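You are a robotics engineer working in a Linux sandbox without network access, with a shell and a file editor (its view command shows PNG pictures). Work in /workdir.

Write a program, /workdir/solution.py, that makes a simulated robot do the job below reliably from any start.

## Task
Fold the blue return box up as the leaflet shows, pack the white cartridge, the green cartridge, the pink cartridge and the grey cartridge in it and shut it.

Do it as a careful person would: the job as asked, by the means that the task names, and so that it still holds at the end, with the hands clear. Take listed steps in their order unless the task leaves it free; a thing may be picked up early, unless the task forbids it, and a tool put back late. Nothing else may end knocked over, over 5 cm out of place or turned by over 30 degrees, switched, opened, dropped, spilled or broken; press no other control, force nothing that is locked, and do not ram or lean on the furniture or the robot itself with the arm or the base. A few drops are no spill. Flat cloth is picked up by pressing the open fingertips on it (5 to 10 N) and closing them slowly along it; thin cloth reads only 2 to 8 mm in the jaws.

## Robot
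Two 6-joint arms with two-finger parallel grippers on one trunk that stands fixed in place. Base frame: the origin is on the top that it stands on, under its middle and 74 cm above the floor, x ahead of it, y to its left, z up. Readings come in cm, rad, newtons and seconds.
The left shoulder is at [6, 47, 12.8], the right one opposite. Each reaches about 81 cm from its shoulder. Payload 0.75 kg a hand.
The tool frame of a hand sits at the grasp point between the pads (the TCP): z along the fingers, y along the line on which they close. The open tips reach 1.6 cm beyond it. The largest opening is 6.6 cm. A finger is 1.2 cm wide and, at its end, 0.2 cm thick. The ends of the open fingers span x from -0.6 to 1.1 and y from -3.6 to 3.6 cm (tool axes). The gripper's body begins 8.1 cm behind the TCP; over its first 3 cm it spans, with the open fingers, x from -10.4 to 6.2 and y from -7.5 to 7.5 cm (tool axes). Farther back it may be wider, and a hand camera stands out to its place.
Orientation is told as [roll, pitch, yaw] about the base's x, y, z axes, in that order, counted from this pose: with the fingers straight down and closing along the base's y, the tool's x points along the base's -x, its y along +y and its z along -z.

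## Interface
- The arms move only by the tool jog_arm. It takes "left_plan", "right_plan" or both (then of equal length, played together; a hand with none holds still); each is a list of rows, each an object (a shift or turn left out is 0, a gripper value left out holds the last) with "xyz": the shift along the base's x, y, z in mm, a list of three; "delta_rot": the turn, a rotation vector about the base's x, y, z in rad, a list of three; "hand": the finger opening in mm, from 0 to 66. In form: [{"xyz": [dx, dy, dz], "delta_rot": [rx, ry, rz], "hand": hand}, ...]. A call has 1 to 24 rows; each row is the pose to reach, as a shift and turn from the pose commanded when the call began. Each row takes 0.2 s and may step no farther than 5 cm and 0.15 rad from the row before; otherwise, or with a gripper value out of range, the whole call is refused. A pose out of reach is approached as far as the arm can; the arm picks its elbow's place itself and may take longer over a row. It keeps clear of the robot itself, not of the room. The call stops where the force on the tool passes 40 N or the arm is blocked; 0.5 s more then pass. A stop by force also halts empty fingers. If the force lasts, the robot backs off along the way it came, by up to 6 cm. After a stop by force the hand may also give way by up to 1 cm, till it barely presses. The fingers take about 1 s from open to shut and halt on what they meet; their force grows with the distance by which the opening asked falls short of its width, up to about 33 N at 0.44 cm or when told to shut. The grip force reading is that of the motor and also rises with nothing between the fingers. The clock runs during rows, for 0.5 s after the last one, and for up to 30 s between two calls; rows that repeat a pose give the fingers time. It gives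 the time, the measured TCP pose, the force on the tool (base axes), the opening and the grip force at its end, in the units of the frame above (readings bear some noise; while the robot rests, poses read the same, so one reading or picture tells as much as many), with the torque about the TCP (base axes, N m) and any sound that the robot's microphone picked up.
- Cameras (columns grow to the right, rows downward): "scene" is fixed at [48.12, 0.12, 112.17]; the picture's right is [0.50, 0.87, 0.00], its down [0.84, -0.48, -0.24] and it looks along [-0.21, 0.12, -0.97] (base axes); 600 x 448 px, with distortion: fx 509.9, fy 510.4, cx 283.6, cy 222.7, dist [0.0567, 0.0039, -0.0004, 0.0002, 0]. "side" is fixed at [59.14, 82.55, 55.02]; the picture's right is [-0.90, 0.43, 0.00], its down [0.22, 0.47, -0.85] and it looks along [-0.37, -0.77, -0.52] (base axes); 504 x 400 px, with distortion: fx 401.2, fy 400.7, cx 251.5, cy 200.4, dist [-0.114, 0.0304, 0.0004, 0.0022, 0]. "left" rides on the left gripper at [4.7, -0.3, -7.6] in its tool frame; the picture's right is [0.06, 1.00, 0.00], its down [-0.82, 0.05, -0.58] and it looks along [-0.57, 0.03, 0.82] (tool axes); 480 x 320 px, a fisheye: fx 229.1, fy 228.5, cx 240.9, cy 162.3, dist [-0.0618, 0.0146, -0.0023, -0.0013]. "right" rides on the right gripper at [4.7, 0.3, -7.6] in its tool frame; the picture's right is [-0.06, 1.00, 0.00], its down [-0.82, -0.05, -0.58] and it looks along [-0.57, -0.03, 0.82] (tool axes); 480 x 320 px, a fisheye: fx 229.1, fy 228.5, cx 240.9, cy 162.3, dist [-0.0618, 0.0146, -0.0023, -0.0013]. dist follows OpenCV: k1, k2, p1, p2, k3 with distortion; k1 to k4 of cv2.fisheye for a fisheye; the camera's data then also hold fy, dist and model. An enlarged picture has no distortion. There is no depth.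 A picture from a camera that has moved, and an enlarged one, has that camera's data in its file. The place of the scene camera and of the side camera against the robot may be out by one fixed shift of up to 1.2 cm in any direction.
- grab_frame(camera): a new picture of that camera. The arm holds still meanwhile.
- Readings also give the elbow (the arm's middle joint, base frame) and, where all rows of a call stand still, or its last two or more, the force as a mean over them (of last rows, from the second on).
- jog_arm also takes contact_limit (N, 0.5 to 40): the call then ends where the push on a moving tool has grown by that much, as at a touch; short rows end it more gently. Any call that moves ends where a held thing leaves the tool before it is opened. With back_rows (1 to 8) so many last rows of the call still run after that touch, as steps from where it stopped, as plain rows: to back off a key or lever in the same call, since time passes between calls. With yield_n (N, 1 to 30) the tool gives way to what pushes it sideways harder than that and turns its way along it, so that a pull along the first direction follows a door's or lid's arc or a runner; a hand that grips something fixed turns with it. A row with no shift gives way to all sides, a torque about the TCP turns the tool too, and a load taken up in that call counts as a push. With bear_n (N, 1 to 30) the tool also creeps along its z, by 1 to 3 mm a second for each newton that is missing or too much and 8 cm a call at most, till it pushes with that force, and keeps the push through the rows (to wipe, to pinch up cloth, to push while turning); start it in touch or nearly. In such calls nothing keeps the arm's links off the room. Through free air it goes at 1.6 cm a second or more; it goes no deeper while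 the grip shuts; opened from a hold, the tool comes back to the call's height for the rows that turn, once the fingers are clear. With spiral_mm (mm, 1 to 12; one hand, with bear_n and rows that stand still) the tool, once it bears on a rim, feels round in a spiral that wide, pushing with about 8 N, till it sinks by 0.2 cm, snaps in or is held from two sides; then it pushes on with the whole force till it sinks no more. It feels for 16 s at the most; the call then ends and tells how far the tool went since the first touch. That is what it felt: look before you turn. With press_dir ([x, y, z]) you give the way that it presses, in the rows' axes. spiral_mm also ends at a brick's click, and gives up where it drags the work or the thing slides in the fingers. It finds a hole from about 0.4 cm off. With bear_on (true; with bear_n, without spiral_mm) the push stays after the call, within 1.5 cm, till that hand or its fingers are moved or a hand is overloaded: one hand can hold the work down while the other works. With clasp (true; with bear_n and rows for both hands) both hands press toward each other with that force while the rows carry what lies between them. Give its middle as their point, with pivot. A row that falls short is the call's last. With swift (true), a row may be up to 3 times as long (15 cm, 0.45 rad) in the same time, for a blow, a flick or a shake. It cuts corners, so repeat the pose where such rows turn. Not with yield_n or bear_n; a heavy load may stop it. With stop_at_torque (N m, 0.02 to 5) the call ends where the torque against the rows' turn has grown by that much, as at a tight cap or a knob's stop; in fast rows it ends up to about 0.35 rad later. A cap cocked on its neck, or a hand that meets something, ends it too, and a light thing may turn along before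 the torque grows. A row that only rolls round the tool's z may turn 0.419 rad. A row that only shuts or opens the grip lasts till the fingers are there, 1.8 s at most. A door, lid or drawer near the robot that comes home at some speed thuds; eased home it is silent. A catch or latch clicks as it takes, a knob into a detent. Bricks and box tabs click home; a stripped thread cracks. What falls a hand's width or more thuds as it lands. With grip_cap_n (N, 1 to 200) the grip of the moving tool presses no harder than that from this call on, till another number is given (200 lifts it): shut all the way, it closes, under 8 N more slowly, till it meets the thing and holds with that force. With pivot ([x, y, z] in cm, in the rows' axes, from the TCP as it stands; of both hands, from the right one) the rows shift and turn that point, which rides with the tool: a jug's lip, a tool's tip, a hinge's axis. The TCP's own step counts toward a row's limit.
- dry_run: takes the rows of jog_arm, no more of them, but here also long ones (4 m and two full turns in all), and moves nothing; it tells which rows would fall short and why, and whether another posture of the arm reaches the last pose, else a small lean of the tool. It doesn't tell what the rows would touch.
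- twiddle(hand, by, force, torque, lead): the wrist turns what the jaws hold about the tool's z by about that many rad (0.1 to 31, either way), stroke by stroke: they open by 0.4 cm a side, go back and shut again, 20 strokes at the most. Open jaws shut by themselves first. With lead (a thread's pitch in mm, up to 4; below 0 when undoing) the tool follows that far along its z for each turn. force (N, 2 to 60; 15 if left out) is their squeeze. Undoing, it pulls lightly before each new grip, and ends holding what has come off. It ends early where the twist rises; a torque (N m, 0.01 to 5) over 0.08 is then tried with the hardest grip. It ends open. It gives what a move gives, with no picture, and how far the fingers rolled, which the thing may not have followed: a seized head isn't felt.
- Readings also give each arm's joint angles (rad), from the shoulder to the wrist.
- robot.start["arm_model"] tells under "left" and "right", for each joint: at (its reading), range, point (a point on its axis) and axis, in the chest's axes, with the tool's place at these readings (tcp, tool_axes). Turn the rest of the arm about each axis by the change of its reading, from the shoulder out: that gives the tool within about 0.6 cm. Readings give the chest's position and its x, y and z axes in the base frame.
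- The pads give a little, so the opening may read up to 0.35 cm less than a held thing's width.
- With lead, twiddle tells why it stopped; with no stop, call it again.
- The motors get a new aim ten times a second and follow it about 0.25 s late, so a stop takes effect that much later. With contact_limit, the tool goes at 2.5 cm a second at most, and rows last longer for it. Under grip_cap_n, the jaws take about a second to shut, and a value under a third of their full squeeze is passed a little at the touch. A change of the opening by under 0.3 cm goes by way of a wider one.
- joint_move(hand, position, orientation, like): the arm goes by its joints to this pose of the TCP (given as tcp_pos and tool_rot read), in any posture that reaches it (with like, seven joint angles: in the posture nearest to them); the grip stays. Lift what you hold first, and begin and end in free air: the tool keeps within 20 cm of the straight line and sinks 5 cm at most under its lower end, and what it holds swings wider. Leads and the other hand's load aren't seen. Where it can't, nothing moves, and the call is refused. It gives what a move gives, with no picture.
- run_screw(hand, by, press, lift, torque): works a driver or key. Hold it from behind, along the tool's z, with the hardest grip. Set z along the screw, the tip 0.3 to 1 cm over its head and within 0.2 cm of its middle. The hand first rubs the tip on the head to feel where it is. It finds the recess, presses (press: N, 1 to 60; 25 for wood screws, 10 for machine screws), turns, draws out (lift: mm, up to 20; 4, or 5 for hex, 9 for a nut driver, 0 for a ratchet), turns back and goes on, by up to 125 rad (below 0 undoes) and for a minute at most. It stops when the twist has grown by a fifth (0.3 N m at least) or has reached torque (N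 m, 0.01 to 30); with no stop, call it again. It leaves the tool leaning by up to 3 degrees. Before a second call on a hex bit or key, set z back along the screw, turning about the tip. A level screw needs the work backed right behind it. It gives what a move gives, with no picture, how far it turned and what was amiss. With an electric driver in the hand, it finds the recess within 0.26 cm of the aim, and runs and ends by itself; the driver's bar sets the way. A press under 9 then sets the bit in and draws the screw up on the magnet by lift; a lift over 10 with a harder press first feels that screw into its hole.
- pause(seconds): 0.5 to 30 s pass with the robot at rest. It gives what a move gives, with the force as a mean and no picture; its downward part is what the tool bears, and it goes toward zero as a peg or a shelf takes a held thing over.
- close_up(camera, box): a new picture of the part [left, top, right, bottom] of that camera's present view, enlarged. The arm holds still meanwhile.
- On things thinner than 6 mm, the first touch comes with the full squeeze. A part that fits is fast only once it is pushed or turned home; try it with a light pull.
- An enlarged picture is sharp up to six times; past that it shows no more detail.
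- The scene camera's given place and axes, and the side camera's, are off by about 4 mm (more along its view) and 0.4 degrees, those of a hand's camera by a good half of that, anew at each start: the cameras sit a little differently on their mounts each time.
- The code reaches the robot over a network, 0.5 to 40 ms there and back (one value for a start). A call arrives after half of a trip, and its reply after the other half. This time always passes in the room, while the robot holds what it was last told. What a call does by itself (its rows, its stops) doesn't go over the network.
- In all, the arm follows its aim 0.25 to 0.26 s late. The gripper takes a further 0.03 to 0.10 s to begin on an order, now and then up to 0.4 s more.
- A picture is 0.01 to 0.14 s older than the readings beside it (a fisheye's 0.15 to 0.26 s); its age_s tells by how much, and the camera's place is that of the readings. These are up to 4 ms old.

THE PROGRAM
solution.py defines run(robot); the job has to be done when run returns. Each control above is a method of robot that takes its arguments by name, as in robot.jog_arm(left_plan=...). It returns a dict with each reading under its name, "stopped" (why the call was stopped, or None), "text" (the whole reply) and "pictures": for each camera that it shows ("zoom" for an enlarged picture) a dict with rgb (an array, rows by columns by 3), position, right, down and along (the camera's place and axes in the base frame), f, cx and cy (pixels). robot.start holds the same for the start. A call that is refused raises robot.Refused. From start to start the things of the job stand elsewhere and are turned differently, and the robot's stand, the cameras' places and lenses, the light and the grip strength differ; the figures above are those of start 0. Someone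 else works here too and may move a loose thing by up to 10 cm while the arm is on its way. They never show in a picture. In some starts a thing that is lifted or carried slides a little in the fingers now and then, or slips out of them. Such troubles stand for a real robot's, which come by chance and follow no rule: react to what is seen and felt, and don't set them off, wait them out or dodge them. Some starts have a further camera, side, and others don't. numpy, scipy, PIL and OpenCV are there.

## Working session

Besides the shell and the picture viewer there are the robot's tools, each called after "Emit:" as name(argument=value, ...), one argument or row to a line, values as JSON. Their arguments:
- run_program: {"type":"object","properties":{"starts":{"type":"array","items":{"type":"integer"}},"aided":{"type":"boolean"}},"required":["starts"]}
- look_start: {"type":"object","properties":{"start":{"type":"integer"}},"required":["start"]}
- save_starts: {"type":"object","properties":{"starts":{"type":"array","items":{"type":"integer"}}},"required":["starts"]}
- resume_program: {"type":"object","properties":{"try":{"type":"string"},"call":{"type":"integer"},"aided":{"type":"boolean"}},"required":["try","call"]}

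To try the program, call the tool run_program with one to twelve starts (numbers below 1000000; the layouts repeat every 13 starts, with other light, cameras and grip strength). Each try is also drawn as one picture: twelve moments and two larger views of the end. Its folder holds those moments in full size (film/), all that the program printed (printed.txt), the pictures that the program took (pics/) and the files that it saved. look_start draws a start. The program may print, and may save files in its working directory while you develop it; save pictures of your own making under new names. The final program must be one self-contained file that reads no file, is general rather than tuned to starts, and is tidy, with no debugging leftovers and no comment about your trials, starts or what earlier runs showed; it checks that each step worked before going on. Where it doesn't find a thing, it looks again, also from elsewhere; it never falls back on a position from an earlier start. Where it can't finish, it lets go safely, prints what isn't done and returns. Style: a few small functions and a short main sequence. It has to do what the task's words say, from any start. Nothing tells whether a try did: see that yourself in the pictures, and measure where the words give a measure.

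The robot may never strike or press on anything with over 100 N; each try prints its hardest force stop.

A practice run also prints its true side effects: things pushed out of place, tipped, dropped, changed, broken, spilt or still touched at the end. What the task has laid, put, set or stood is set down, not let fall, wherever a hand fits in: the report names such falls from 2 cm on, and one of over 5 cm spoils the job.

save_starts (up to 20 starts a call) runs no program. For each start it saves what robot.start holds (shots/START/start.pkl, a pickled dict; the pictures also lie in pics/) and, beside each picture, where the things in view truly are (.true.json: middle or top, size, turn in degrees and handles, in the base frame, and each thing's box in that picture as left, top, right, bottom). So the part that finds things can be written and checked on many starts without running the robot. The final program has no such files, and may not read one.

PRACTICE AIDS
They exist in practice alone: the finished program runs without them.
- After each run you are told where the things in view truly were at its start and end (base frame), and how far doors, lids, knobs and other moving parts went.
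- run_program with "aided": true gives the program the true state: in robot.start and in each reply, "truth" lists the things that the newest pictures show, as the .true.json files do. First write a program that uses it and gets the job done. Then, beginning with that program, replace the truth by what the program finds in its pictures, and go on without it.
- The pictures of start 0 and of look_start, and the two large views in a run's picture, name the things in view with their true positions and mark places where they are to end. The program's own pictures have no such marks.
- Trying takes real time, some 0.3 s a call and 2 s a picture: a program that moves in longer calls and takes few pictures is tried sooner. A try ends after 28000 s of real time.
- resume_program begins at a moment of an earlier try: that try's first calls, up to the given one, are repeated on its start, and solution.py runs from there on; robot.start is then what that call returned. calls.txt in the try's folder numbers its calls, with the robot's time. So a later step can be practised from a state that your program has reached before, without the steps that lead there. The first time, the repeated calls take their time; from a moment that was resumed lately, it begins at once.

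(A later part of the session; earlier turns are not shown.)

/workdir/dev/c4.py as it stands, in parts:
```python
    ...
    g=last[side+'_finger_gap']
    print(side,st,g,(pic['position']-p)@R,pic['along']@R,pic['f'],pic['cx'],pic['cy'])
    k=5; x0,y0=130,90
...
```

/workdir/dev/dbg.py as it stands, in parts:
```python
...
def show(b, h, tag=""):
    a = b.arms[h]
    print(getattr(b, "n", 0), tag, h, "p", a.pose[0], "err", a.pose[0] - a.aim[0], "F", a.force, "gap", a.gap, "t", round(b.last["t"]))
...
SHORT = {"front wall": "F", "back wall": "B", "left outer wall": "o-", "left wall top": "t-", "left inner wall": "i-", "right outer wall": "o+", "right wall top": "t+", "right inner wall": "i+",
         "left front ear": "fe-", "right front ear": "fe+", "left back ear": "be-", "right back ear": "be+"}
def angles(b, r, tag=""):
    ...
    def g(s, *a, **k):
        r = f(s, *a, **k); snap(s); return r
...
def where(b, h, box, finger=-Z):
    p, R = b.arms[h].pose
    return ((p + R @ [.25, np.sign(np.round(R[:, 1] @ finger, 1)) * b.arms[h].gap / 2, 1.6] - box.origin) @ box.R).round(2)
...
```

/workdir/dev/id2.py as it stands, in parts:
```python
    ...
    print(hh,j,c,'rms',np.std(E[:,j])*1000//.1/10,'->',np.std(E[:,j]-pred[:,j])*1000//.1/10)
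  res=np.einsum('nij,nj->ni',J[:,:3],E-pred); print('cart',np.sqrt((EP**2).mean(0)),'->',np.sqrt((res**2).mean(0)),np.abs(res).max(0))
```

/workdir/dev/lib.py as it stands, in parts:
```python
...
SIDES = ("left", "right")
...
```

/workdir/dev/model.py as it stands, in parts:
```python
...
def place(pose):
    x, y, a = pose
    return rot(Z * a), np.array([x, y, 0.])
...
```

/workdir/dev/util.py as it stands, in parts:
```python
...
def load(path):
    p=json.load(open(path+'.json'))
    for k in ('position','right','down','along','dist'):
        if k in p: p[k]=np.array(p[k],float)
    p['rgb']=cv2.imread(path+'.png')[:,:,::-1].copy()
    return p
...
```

```bash
mkdir -p /workdir/dev/n; cd /workdir/dev/n; cat > 1_arms.py <<'E'
"""Folds the blue return box, packs the four cartridges in it and shuts it. Lengths are in cm."""
import re

import cv2
import numpy as np
from scipy.optimize import least_squares
from scipy.spatial.transform import Rotation

X, Y, Z = np.eye(3)
LEFT, RIGHT = SIDES = ("left", "right")
SHOULDER = {LEFT: np.array([6, 47, 12.8]), RIGHT: np.array([6, -47, 12.8])}
UPPER_ARM, FOREARM, WRIST, ELBOW_CRANK = 30.6, 30.0, 20.0, .1974
TIP, OPEN = 1.6, 6.6
HANGING = np.diag([-1., 1, -1])


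class Failed(Exception):
    """A step did not come off."""


# ---------------------------------------------------------------- poses: (position, tool axes)

def unit(v):
    return np.asarray(v, float) / (np.linalg.norm(v, axis=-1, keepdims=True) + 1e-12)


def rot(v):
    return Rotation.from_rotvec(v).as_matrix()


def rotvec(R):
    return Rotation.from_matrix(R).as_rotvec()


def slope(toward, degrees):
    """The direction that dips by so many degrees below a level one."""
    return np.cos(np.radians(degrees)) * toward - np.sin(np.radians(degrees)) * Z


def aimed(along, mount):
    """Tool axes with the fingers along the first direction and the gripper's bulky side toward the second."""
    z = unit(along)
    x = -unit(mount - z * (z @ mount))
    return np.column_stack([x, np.cross(z, x), z])


def tip_at(point, R, gap=0., finger=-Z):
    """The pose that puts a fingertip (the one on the given side, by default the lower) on a point."""
    side = np.sign(np.round(R[:, 1] @ finger, 1))
    return point - R @ [.25, side * gap / 2, TIP], R


def shifted(pose, by):
    return pose[0] + by, pose[1]


def backed(pose, by):
    return shifted(pose, -by * pose[1][:, 2])


def twisted(pose, twist):
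    return pose[0] + twist[:3], rot(twist[3:]) @ pose[1]


def between(a, b):
    """The twist that leads from one pose to another."""
    return np.r_[b[0] - a[0], rotvec(b[1] @ a[1].T)]


def line(a, b, step=3., rows=1):
    """Poses from a (left out) to b."""
    twist = between(a, b)
    count = int(np.ceil(max(rows, np.linalg.norm(twist[:3]) / step, np.linalg.norm(twist[3:]) / .1)))
    return [twisted(a, twist * k / count) for k in range(1, count + 1)]


# ---------------------------------------------------------------- the arms

def joints(side, pose, raised):
    """The joints' angles at a pose, the wrist bent up (raised) or down, and the tool's twist for a turn of each."""
    p, R = pose
    shoulder, wrist = SHOULDER[side], p - WRIST * R[:, 2]
    d = wrist - shoulder
    out = unit([d[0], d[1], 0])
    far = min(np.linalg.norm(d), UPPER_ARM + FOREARM - .01)
    lift = np.arctan2(d[2], d @ out) + np.arccos((UPPER_ARM**2 + far**2 - FOREARM**2) / (2 * UPPER_ARM * far))
    bend = np.arccos((UPPER_ARM**2 + FOREARM**2 - far**2) / (2 * UPPER_ARM * FOREARM))
    elbow = shoulder + UPPER_ARM * (np.cos(lift) * out + np.sin(lift) * Z)
    along, across = -np.cos(lift + bend) * out - np.sin(lift + bend) * Z, np.cross(Z, out)
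    below, way, mirror = np.cross(across, along), -1 if raised else 1, -1 if side == LEFT else 1
    pitch = way * np.arccos(np.clip(R[:, 2] @ along, -1, 1))
    swivel = np.arctan2(way * R[:, 2] @ across, way * R[:, 2] @ below)
    x = rot(along * swivel) @ rot(across * pitch) @ below
    roll = np.arctan2(np.cross(x, R[:, 0]) @ R[:, 2], x @ R[:, 0])
    angles = [mirror * np.arctan2(d[1], d[0]), np.pi / 2 - lift - ELBOW_CRANK, np.pi - bend + ELBOW_CRANK,
              mirror * swivel, pitch, mirror * roll]
    axes = np.array([mirror * Z, across, across, mirror * along, rot(along * swivel) @ across, mirror * R[:, 2]])
    points = np.array([shoulder, shoulder, elbow, wrist, wrist, wrist])
    return np.array(angles), np.hstack([np.cross(axes, p - points), axes]).T


class Arm:
    """One arm's true pose and aim, with allowances for its joints' offsets, sag and friction."""

    def __init__(self, side, reading):
        self.side = side
        self.errors = np.zeros(15)  # six joints' offsets, the shift of its foot, the shift and turn of its camera
        self.sag, self.drag, self.adrift = np.zeros(6), np.zeros(3), False
        self.read(reading)
        self.aim = self.sent = self.pose

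    def read(self, reading):
        turn = Rotation.from_euler("xyz", reading[self.side + "_tool_rot"]).as_matrix()
        self.told = np.array(reading[self.side + "_tcp_pos"]), turn @ HANGING
        self.raised = reading[self.side + "_joint angles"][5] < 0
        self.gap = reading[self.side + "_finger_gap"]

    def error(self, pose, raised):
        """The twist from where the tool is read to where it is."""
        return joints(self.side, pose, raised)[1] @ self.errors[:6] + np.r_[self.errors[6:9], 0, 0, 0]

    @property
    def pose(self):
        return twisted(self.told, self.error(self.told, self.raised))

    def lead(self, pose):
        """The twist by which a command has to lead this pose, apart from the sag."""
        reach = np.linalg.norm((backed(pose, 10)[0] - SHOULDER[self.side])[:2])
        friction = joints(self.side, pose, self.raised)[1][:, :3] @ (self.drag * [.0035, .00033 * reach, .007])
        return friction - self.error(pose, self.raised)

    def command(self, pose):
        """The pose to ask for so that the tool gets from its last aim to this one."""
        turn = joints(self.side, pose, self.raised)[0] - joints(self.side, self.aim, self.raised)[0]
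        self.drag = np.clip(self.drag + turn[:3] / .002, -1, 1)
        self.aim = pose
        return twisted(pose, self.sag + self.lead(pose))

    def guess(self):
        """After the robot has changed its command by itself: takes the present pose as the aim."""
        self.aim = self.pose
        self.sent, self.adrift = self.command(self.aim), True

    def learn(self):
        """In free air: takes the present pose as the aim and keeps what it lags behind the command."""
        if self.adrift:
            self.guess()
        self.aim, self.adrift = self.pose, False
        self.sag = between(self.aim, self.sent) - self.lead(self.aim)

    def rows(self, path):
        """Rows for jog_arm that lead through the poses."""
        rows, start = [], self.sent
        for pose in path:
            step = between(self.sent, self.command(pose))
            excess = max(1, np.linalg.norm(step[:3]) / 4.9, np.linalg.norm(step[3:]) / .148)
            self.sent = twisted(self.sent, step / excess)
            twist = between(start, self.sent)
            rows.append({"xyz": (10 * twist[:3]).tolist(), "delta_rot": twist[3:].tolist()})
        return rows


class Bot:
    """The robot's moves, in true poses."""

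    def __init__(self, robot):
        self.robot = robot
        self.arms = {side: Arm(side, robot.start) for side in SIDES}
        self.clicked, self.short = False, False

    def call(self, name, **args):
        reply = getattr(self.robot, name)(**args)
        if "left_tcp_pos" in reply:
            for arm in self.arms.values():
                arm.read(reply)
            self.clicked |= "click" in reply["text"]
            self.short = "out of reach" in reply["text"]
        return reply

    def play(self, paths, gaps=None, **options):
        """Runs the hands through lists of poses; returns why it ended early, if it did."""
        done, count = 0, max(map(len, paths.values()))
        while done < count:
            part = range(done, min(done + 24, count))
            plans = {side + "_plan": self.arms[side].rows([path[min(k, len(path) - 1)] for k in part])
                     for side, path in paths.items()}
            for side, gap in (gaps or {}).items():
                for row, k in zip(plans[side + "_plan"], part):
                    row["hand"] = 10. * np.broadcast_to(gap, count)[k]
            stopped = self.call("jog_arm", **plans, **options)["stopped"]
            for arm in map(self.arms.get, paths):
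                if stopped:
                    arm.sent, arm.aim, arm.adrift = arm.told, arm.pose, False
                elif self.short or "bear_n" in options:
                    arm.guess()
            if stopped and "held thing left" in stopped:
                done += int(re.search(r"row (\d+)", stopped)[1])
            elif stopped or self.short:
                return stopped or "out of reach"
            else:
                done = part.stop
        return None

    def move(self, side, poses, gap=None, step=3.):
        """Straight lines through the poses."""
        path = [self.arms[side].aim]
        for pose in poses:
            path += line(path[-1], pose, step)
        return self.play({side: path[1:]}, None if gap is None else {side: gap})

    def shift(self, side, *shifts, gap=None, step=3.):
        """Straight lines through shifts from where the hand is."""
        return self.move(side, [shifted(self.arms[side].aim, by) for by in shifts], gap, step)

    def follow(self, side, keys, pose):
        """Runs through the poses given by rows of key values, the last of which is the opening."""
        values = np.concatenate([np.linspace(a, b, 5)[1:] for a, b in zip(keys, keys[1:])])
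        return self.play({side: [pose(*value) for value in values]}, {side: values[:, -1]})

    def grip(self, side, gap=0.):
        self.play({side: [self.arms[side].aim] * 6}, {side: gap})
        return self.arms[side].gap

    def bear(self, side, force, rows=7, **options):
        """Lets the hand down on what is under it."""
        return self.play({side: [self.arms[side].aim] * rows}, bear_n=force, press_dir=[0, 0, -1], **options)

    def swing(self, side, pose, raised=False):
        """By the joints, through free air."""
        arm = self.arms[side]
        p, R = goal = twisted(pose, -arm.error(pose, raised))
        before, after = joints(side, arm.told, arm.raised)[0], joints(side, goal, raised)[0]
        self.call("joint_move", hand=side, position=p.tolist(), like=np.insert(after, 2, 0).tolist(),
                  orientation=Rotation.from_matrix(R @ HANGING).as_euler("xyz").tolist())
        arm.sent, arm.drag, arm.adrift = goal, np.sign(after - before)[:3], False
        arm.learn()

    def settle(self, side):
        """In free air: makes up for what the tool still lacks of its aim."""
        arm = self.arms[side]
        goal = arm.aim
        for _ in range(4):
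            arm.learn()
            if np.linalg.norm(goal[0] - arm.pose[0]) < .12 or self.short:
                return
            self.play({side: [goal] * 2})
        arm.learn()
E
cat > 2_vision.py <<'E'


# ---------------------------------------------------------------- the box

CARD = .3


def box_panels():
    """name -> (parent, a point on the crease, the direction away from it, outline), all in the flat blank."""
    def mirrored(half):
        return half + [(-u, v) for u, v in reversed(half)]
    panels = {
        "base": (None, (0, 0), (1, 0), mirrored([(10.8, -6.65), (10.8, 6.65)])),
        "front": ("base", (0, -6.65), (0, -1),
                  mirrored([(.4, -12), (.85, -12.35), (1.1, -13.03), (10.6, -13.03), (10.6, -6.65)])),
        "back": ("base", (0, 6.65), (0, 1), mirrored([(10.6, 6.65), (10.6, 13.03)])),
        "lid": ("back", (0, 13.03), (0, 1), mirrored([(9.85, 13.03), (9.85, 26.05)])),
        "tuck": ("lid", (0, 26), (0, 1), mirrored([(9.45, 26), (9.4, 30), (8.85, 31.25), (7.5, 31.8)]))}
    ear = [(10.47, 7), (16.45, 7), (16.83, 7.35), (16.83, 11.2), (14.37, 12.56), (10.47, 12.84)]
    wing = [(9.73, 13.27), (10.7, 13.4), (11.6, 13.8), (12.95, 15), (14.15, 16.8), (15.2, 18.8), (15.2, 23.5),
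            (9.73, 25.4)]
    for end in (1, -1):
        for name, parent, crease, outline in (
                ("outer", "base", 10.8, [(10.8, -6.83), (17.2, -6.83), (17.2, 6.83), (10.8, 6.83)]),
                ("top", ("outer", end), 17.13, [(17.13, -6.4), (17.77, -6.4), (17.77, 6.4), (17.13, 6.4)]),
                ("inner", ("top", end), 17.77, [(17.77, -6.4), (24.05, -6.1), (24.05, 6.1), (17.77, 6.4)]),
                ("back ear", "back", 10.47, ear),
                ("front ear", "front", 10.47, [(u, -v) for u, v in ear]),
                ("wing", "lid", 9.73, wing)):
            panels[name, end] = parent, (end * crease, 0), (end, 0), [(end * u, v) for u, v in outline]
    return panels


PANELS = box_panels()
STENCILS = np.array([cv2.fillPoly(np.zeros((700, 700), np.uint8), [np.int32(np.round((np.array(outline) + 35) * 10))], 1)
                     for *_, outline in PANELS.values()])


def on_panel(index, points):
    """Whether points of the flat blank lie on the panels with these numbers."""
    cell = np.clip(np.round((points[..., :2] + 35) * 10), 0, 699).astype(int)
    return STENCILS[index, cell[..., 1], cell[..., 0]] > 0


def rim_points():
    """Points round every panel of the flat blank: panel's number, place, outward direction, whether on a cut edge."""
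    rows = []
    for index, (*_, outline) in enumerate(PANELS.values()):
        corners = np.array(outline, np.float32)
        way = np.sign(cv2.contourArea(corners, True))
        for a, b in zip(corners, np.roll(corners, -1, 0)):
            count = max(1, int(np.linalg.norm(b - a) / .4))
            out = way * unit([b[1] - a[1], a[0] - b[0], 0])
            rows += [(index, [*a + (b - a) * (k + .5) / count, CARD / 2], out) for k in range(count)]
    index, points, out = map(np.array, zip(*rows))
    return index, points, out, ~on_panel(np.arange(len(PANELS))[:, None], points + .12 * out).any(0)


RIM_PANEL, RIM, RIM_OUT, RIM_CUT = rim_points()


class Box:
    """Where the box lies (u runs along its length, v toward its lid) and by how many degrees its panels are folded."""

    def __init__(self, x, y, yaw, folds=None):
        self.place, self.folds = np.array([x, y, yaw], float), dict(folds or {})
        self.R, self.origin = rot(Z * np.radians(yaw)), np.array([x, y, 0.])
        self.U, self.V = self.R[:, 0], self.R[:, 1]

    def __call__(self, u, v, z):
        return self.origin + self.R @ [u, v, z]

    def folded(self, folds):
        return Box(*self.place, self.folds | folds)

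    def frames(self):
        """For every panel, the turn and shift that take it from the flat blank to where it is."""
        frames = {None: (self.R, self.origin)}
        turns = rot([np.radians(self.folds.get(name, 0)) * np.array([away[1], -away[0], 0])
                     for name, (_, _, away, _) in PANELS.items()])
        for (name, (parent, crease, *_)), turn in zip(PANELS.items(), turns):
            (R, t), crease = frames[parent], np.array([*crease, CARD / 2])
            frames[name] = R @ turn, t + R @ (crease - turn @ crease)
        return [np.array(part) for part in zip(*map(frames.get, PANELS))]

    def rim(self):
        """The rim points, their outward directions and the normals of their panels."""
        R, t = (part[RIM_PANEL] for part in self.frames())
        return np.einsum("nij,nj->ni", R, RIM) + t, np.einsum("nij,nj->ni", R, RIM_OUT), R[:, :, 2]

    def depth(self, eye, points):
        """How far from the eye the lines of sight through these points meet the card."""
        R, t = self.frames()
        start, rays = np.einsum("kji,kj->ki", R, eye - t)[:, None], unit(points - eye) @ R
        far = (CARD / 2 - start[..., 2]) / (rays[..., 2] + 1e-9)
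        met = (far > 0) & on_panel(np.arange(len(PANELS))[:, None], start + far[..., None] * rays)
        return np.where(met, far, np.inf).min(0)


# ---------------------------------------------------------------- seeing

class View:
    """A picture with its camera's place."""

    def __init__(self, picture, pose=None):
        self.picture = picture
        self.eye, self.axes = pose or (np.array(picture["position"]),
                                       np.column_stack([picture[key] for key in ("right", "down", "along")]))

    def pixels(self, points):
        x, y, z = np.moveaxis((points - self.eye) @ self.axes, -1, 0)
        lens, k = self.picture, self.picture.get("dist")
        if lens.get("model") == "fisheye":
            angle = np.arctan2(np.hypot(x, y), z)
            scale = angle * np.polyval([*k[::-1], 1], np.minimum(angle, 1.5)**2) / (np.hypot(x, y) + 1e-9)
        else:
            scale = 1 / np.maximum(z, .001)
            if k is not None:
                scale = scale * np.polyval([k[4], k[1], k[0], 1], np.minimum((x * x + y * y) * scale**2, 1))
        return np.stack([lens["f"] * x * scale + lens["cx"], lens.get("fy", lens["f"]) * y * scale + lens["cy"]], -1)

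    def colours(self, points):
        """The colours at a table of points; black outside the picture."""
        return cv2.remap(np.float32(self.picture["rgb"]), np.float32(self.pixels(points)), None, cv2.INTER_LINEAR)


def blueness(rgb):
    return (rgb[..., 2] - rgb[..., 0]) / (rgb[..., 2] + rgb[..., 0] + 12)


def find_edges(view, box, reach, among=True):
    """Looks for the end of the blue near the rim points where it should show.

    Returns their numbers, their shifts to the face in view, and the planes of sight through the edges found."""
    points, out, normal = box.rim()
    face = normal * np.sign(((view.eye - points) * normal).sum(1))[:, None]
    points = points + CARD / 2 * face
    far, sight = np.linalg.norm(points - view.eye, axis=1), unit(points - view.eye)
    across = unit(np.cross(sight, np.cross(out, normal)))
    cut_shows = RIM_CUT & ((out * sight).sum(1) < -.3)
    across *= np.sign((across * (out - face * cut_shows[:, None])).sum(1))[:, None]
    behind = box.depth(view.eye, points + .5 * across) - far
    shows = among & (box.depth(view.eye, points) > far - .1) & (np.isinf(behind) | cut_shows & (behind > 1))
    index = np.nonzero(shows & (sight @ view.axes[:, 2] > .4) & (far > 4))[0]
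    if not len(index):
        return index, np.zeros((0, 3)), np.zeros((0, 3))
    points, across, along = points[index], across[index], np.cross(out, normal)[index]
    step = np.maximum(.5 * far[index] / view.picture["f"], .04)[:, None]
    at = np.arange(-int(reach / step.min()) - 5, int(reach / step.min()) + 6) * step
    rgb = sum(view.colours((points + k * along)[:, None] + at[..., None] * across[:, None]) for k in (-.15, 0, .15)) / 3
    blue, excess, at = blueness(rgb), rgb[..., 2] - rgb[..., 0], at[:, 4:-4]
    ends = (blue[:, :-8] > .2) & (blue[:, 8:] < .12) & (rgb[:, 8:, 0] > np.maximum(rgb[:, :-8, 0] + 10, 55))
    drop = (excess[:, 2:-6] - excess[:, 6:-2]) * ends * (np.abs(at) <= reach)
    best = (drop * (1 - .5 * np.abs(at) / reach)).argmax(1)[:, None]
    peak = np.take_along_axis(drop, best, 1)
    weight = np.maximum(drop - peak / 2, 0) * (np.abs(np.arange(drop.shape[1]) - best) < 4)
    edge = points + ((weight * at).sum(1) / (weight.sum(1) + 1e-9))[:, None] * across
    planes = unit(np.cross(edge - view.eye, along)) @ view.axes / (.07 + step)
    found = peak[:, 0] > 8
    return index[found], CARD / 2 * face[index[found]], planes[found]


def fit(world, start, spread, reaches):
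    """Adjusts numbers till the box and views made of them by world() agree; returns them and how many points do."""
    values = start = np.array(start, float)
    for reach in reaches:
        box, views = world(values)
        edges = [find_edges(view, box, reach) for view in views]

        def misfit(trial):
            box, views = world(trial)
            rim = box.rim()[0]
            return np.concatenate([(((rim[index] + face - view.eye) @ view.axes) * planes).sum(1)
                                   for view, (index, face, planes) in zip(views, edges)] + [(trial - start) / spread])
        result = least_squares(misfit, values, x_scale=spread, loss="cauchy", f_scale=max(1, 2 * reach), max_nfev=8)
        values = result.x
    return values, int((np.abs(result.fun[:-len(start)]) < 1.5).sum())


def track(views, box):
    """The box's place and folds, from a near guess."""
    def world(values):
        return Box(*values[:3], dict(zip(box.folds, values[3:]))), views
    values, count = fit(world, [*box.place, *box.folds.values()], [2, 2, 6] + [6] * len(box.folds), (1.6, .8, .4))
    return world(values)[0], count


def table_grid(cell, height):
    xs, ys = np.arange(-30, 75, cell), np.arange(-65, 70, cell)
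    return np.stack(np.broadcast_arrays(xs[:, None], ys, height), -1)


def search(view, box, turns):
    """The box's rough place anywhere on the table, from its silhouette, trying these turns from its last yaw."""
    grid = table_grid(.5, CARD)
    rgb = view.colours(grid)
    seen = np.float32(np.where(blueness(rgb) > .22, 1, np.where(rgb[..., 0] > 90, -1, -.1)))
    best = (-np.inf,)
    for turn in turns:
        points = Box(*box.place + [0, 0, turn], box.folds).rim()[0] - view.eye
        cells = (view.eye - points * view.eye[2] / points[:, 2:] - box.origin)[:, 1::-1] / .5 + 70
        shape = np.zeros((141, 141), np.float32)
        for index in range(len(PANELS)):
            cv2.fillPoly(shape, [np.int32(np.round(cells[RIM_PANEL == index]))], 1)
        score = cv2.matchTemplate(seen, 2 * shape - cv2.dilate(shape, np.ones((9, 9))), cv2.TM_CCORR)
        i, j = np.unravel_index(score.argmax(), score.shape)
        best = max(best, (score[i, j] / shape.sum(), *grid[i + 70, j + 70, :2], box.place[2] + turn))
    return Box(*best[1:], box.folds)


def best_fold(views, box, name, angles):
    """Which of these angles of a panel lays most of its rim on edges."""
    among = RIM_PANEL == list(PANELS).index(name)
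    return max(angles, key=lambda angle: sum(len(find_edges(view, box.folded({name: angle}), .25, among)[0])
                                             for view in views))


def on_hand(picture, told, twists, errors):
    """The view of a hand's camera, given the pose read, its joints' twists and the arm's errors."""
    view, (p, R) = View(picture), twisted(told, twists @ errors[:6] + np.r_[errors[6:9], 0, 0, 0])
    eye = p + R @ ((view.eye - told[0]) @ told[1] + errors[9:12])
    return View(picture, (eye, R @ rot(errors[12:]) @ told[1].T @ view.axes))


ERROR_SPREAD = np.r_[[.04] * 6, [1.] * 3, [.3] * 3, [.005] * 3]


def arm_errors(shots, box):
    """An arm's errors, from its camera's shots of the flat blank."""
    return fit(lambda errors: (box, [on_hand(*shot, errors) for shot in shots]), np.zeros(15), ERROR_SPREAD,
               (4, 2.5, 1.2, .6, .3))
E
cat > t_cal.py <<'E'
import pickle,sys,time
exec(open('/workdir/dev/n/1_arms.py').read()); exec(open('/workdir/dev/n/2_vision.py').read())
np.set_printoptions(precision=2, suppress=True, linewidth=200)
for st in (0,1,5,8):
    data,_,scene,start=pickle.load(open(f'/workdir/runs/065_start{st}/cal.pkl','rb'))
    T={t['name']:t for t in scene['truth']}
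    a,c=[np.array(T['blue return box %s inner wall'%s]['centre']) for s in ('left','right')]
    yaw=np.degrees(np.arctan2(*(c-a)[1::-1])); o=(a+c)/2; box=Box(o[0],o[1],yaw)
    t0=time.time(); v=View(scene['pictures']['scene']); g=search(v,Box(27,0,0),range(0,360,4)); t1=time.time(); b,n=track([v],g); print(box.place,g.place,b.place,n,round(t1-t0,1),round(time.time()-t1,1))
    for side in SIDES:
        shots=[];arms=[]
        for s,r,last in data:
            if s==side:
                arm=Arm(side,last); q,J=joints(side,arm.told,arm.raised); shots.append((r['pictures'][side],arm.told,J)); arms.append(arm)
                dq=np.abs(q-np.array(last[side+'_joint angles'])[[0,1,3,4,5,6]]).max()
                if dq>.06: print('q mismatch',dq)
        t0=time.time(); E,n=arm_errors(shots,box); print(st,side,np.degrees(E[:6]).round(1),E[6:12],np.degrees(E[12:]).round(1),n,round(time.time()-t0,1))
        skip=len(shots)==20
        for sub in ({'left':[2,3,9,11,5],'right':[0,1,3,7,9]}[side],{'left':[0,2,3,5,9,10,11],'right':[0,1,3,4,7,9,10]}[side]):
            idx=[2*(k-2 if skip and k>8 else k) for k in sub]
            t0=time.time(); e,n=arm_errors([shots[k] for k in idx],box)
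            d=np.array([s[2]@(e-E)[:6]+np.r_[(e-E)[6:9],0,0,0] for s in shots])
            print('   sub',len(sub),n,'max tool diff',np.abs(d[:,:3]).max(0),np.degrees(np.abs(d[:,3:]).max()).round(2),round(time.time()-t0,1))
E
python3 t_cal.py
```

```text
[ 27.   -15.45  86.16] [ 26.  -15.5  84. ] [ 26.04 -15.08  85.94] 376 0.3 0.1
0 left [-0.1  0.1 -0.1  0.1 -0.2  1.5] [-0.14  0.24  0.17  0.08  0.01 -0.08] [-0.1 -0.2 -0. ] 4806 2.3
   sub 5 1327 max tool diff [0.01 0.05 0.06] 0.05 0.7
   sub 7 1860 max tool diff [0.04 0.04 0.07] 0.05 1.1
0 right [ 1.2  0.   0.4 -3.4 -0.4 -4.7] [ 0.09  0.25  0.41  0.11  0.48 -0.26] [ 0.  -0.1  6.3] 4352 2.9
   sub 5 1039 max tool diff [0.04 0.07 0.03] 2.97 0.8
   sub 7 1495 max tool diff [0.01 0.04 0.04] 2.06 1.0
[ 26.95 -14.9   90.14] [ 26. -15.  92.] [ 25.73 -14.93  90.35] 365 0.3 0.1
1 left [ 0.6 -0.1 -0.1 -1.8  0.7 -6.2] [ 0.23 -0.    0.1  -0.35 -0.7  -0.15] [ 0.1 -0.2 -7.7] 5420 2.9
   sub 5 1258 max tool diff [0.03 0.06 0.08] 7.67 0.7
   sub 7 1776 max tool diff [0.02 0.07 0.12] 7.72 1.3
1 right [-0.3  0.2  0.   0.8  0.4 -1.8] [ 0.22 -0.08  0.33 -0.19  0.16  0.28] [-0.3 -0.1 -0.1] 4286 2.4
   sub 5 982 max tool diff [0.03 0.05 0.09] 0.14 0.7
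   sub 7 1456 max tool diff [0.01 0.03 0.01] 0.07 1.0
[ 27.05 -15.2   91.51] [ 27.  -14.5  92. ] [ 26.82 -14.34  91.6 ] 401 0.3 0.1
5 left [-0.3 -0.  -0.1  0.5  0.8  0.3] [ 0.21  0.19 -0.01 -0.12  0.03  0.05] [ 0.1 -0.1  0.1] 5724 2.8
   sub 5 1324 max tool diff [0.09 0.08 0.13] 0.12 0.8
   sub 7 1871 max tool diff [0.05 0.05 0.12] 0.15 1.0
5 right [-0.3  0.5 -0.1  0.3 -2.3  2.4] [-0.82 -0.16  0.47  0.43 -0.07 -0.44] [-0.1 -0.1 -3.1] 4522 2.8
   sub 5 1059 max tool diff [0.07 0.19 0.23] 0.73 0.9
   sub 7 1545 max tool diff [0.03 0.05 0.04] 1.43 1.1
[ 27.15 -15.4   90.69] [ 27. -15.  92.] [ 27.13 -15.21  90.27] 382 0.3 0.1
8 left [ 0.7 -0.1 -0.1 -1.7  1.1 -3.4] [ 0.24  0.09  0.12 -0.08 -0.32 -0.3 ] [-0.2 -0.2 -3.9] 5624 3.2
   sub 5 1314 max tool diff [0.09 0.12 0.16] 0.4 0.9
   sub 7 1862 max tool diff [0.04 0.08 0.15] 3.94 1.0
8 right [ 1.   0.7 -0.6 -3.4 -1.8 -6.4] [-0.86  0.25  0.36 -0.08  0.94  0.01] [ 0.3 -0.   8.7] 4390 2.7
   sub 5 1036 max tool diff [0.04 0.08 0.12] 2.31 0.9
   sub 7 1523 max tool diff [0.03 0.02 0.06] 2.0 1.6
```

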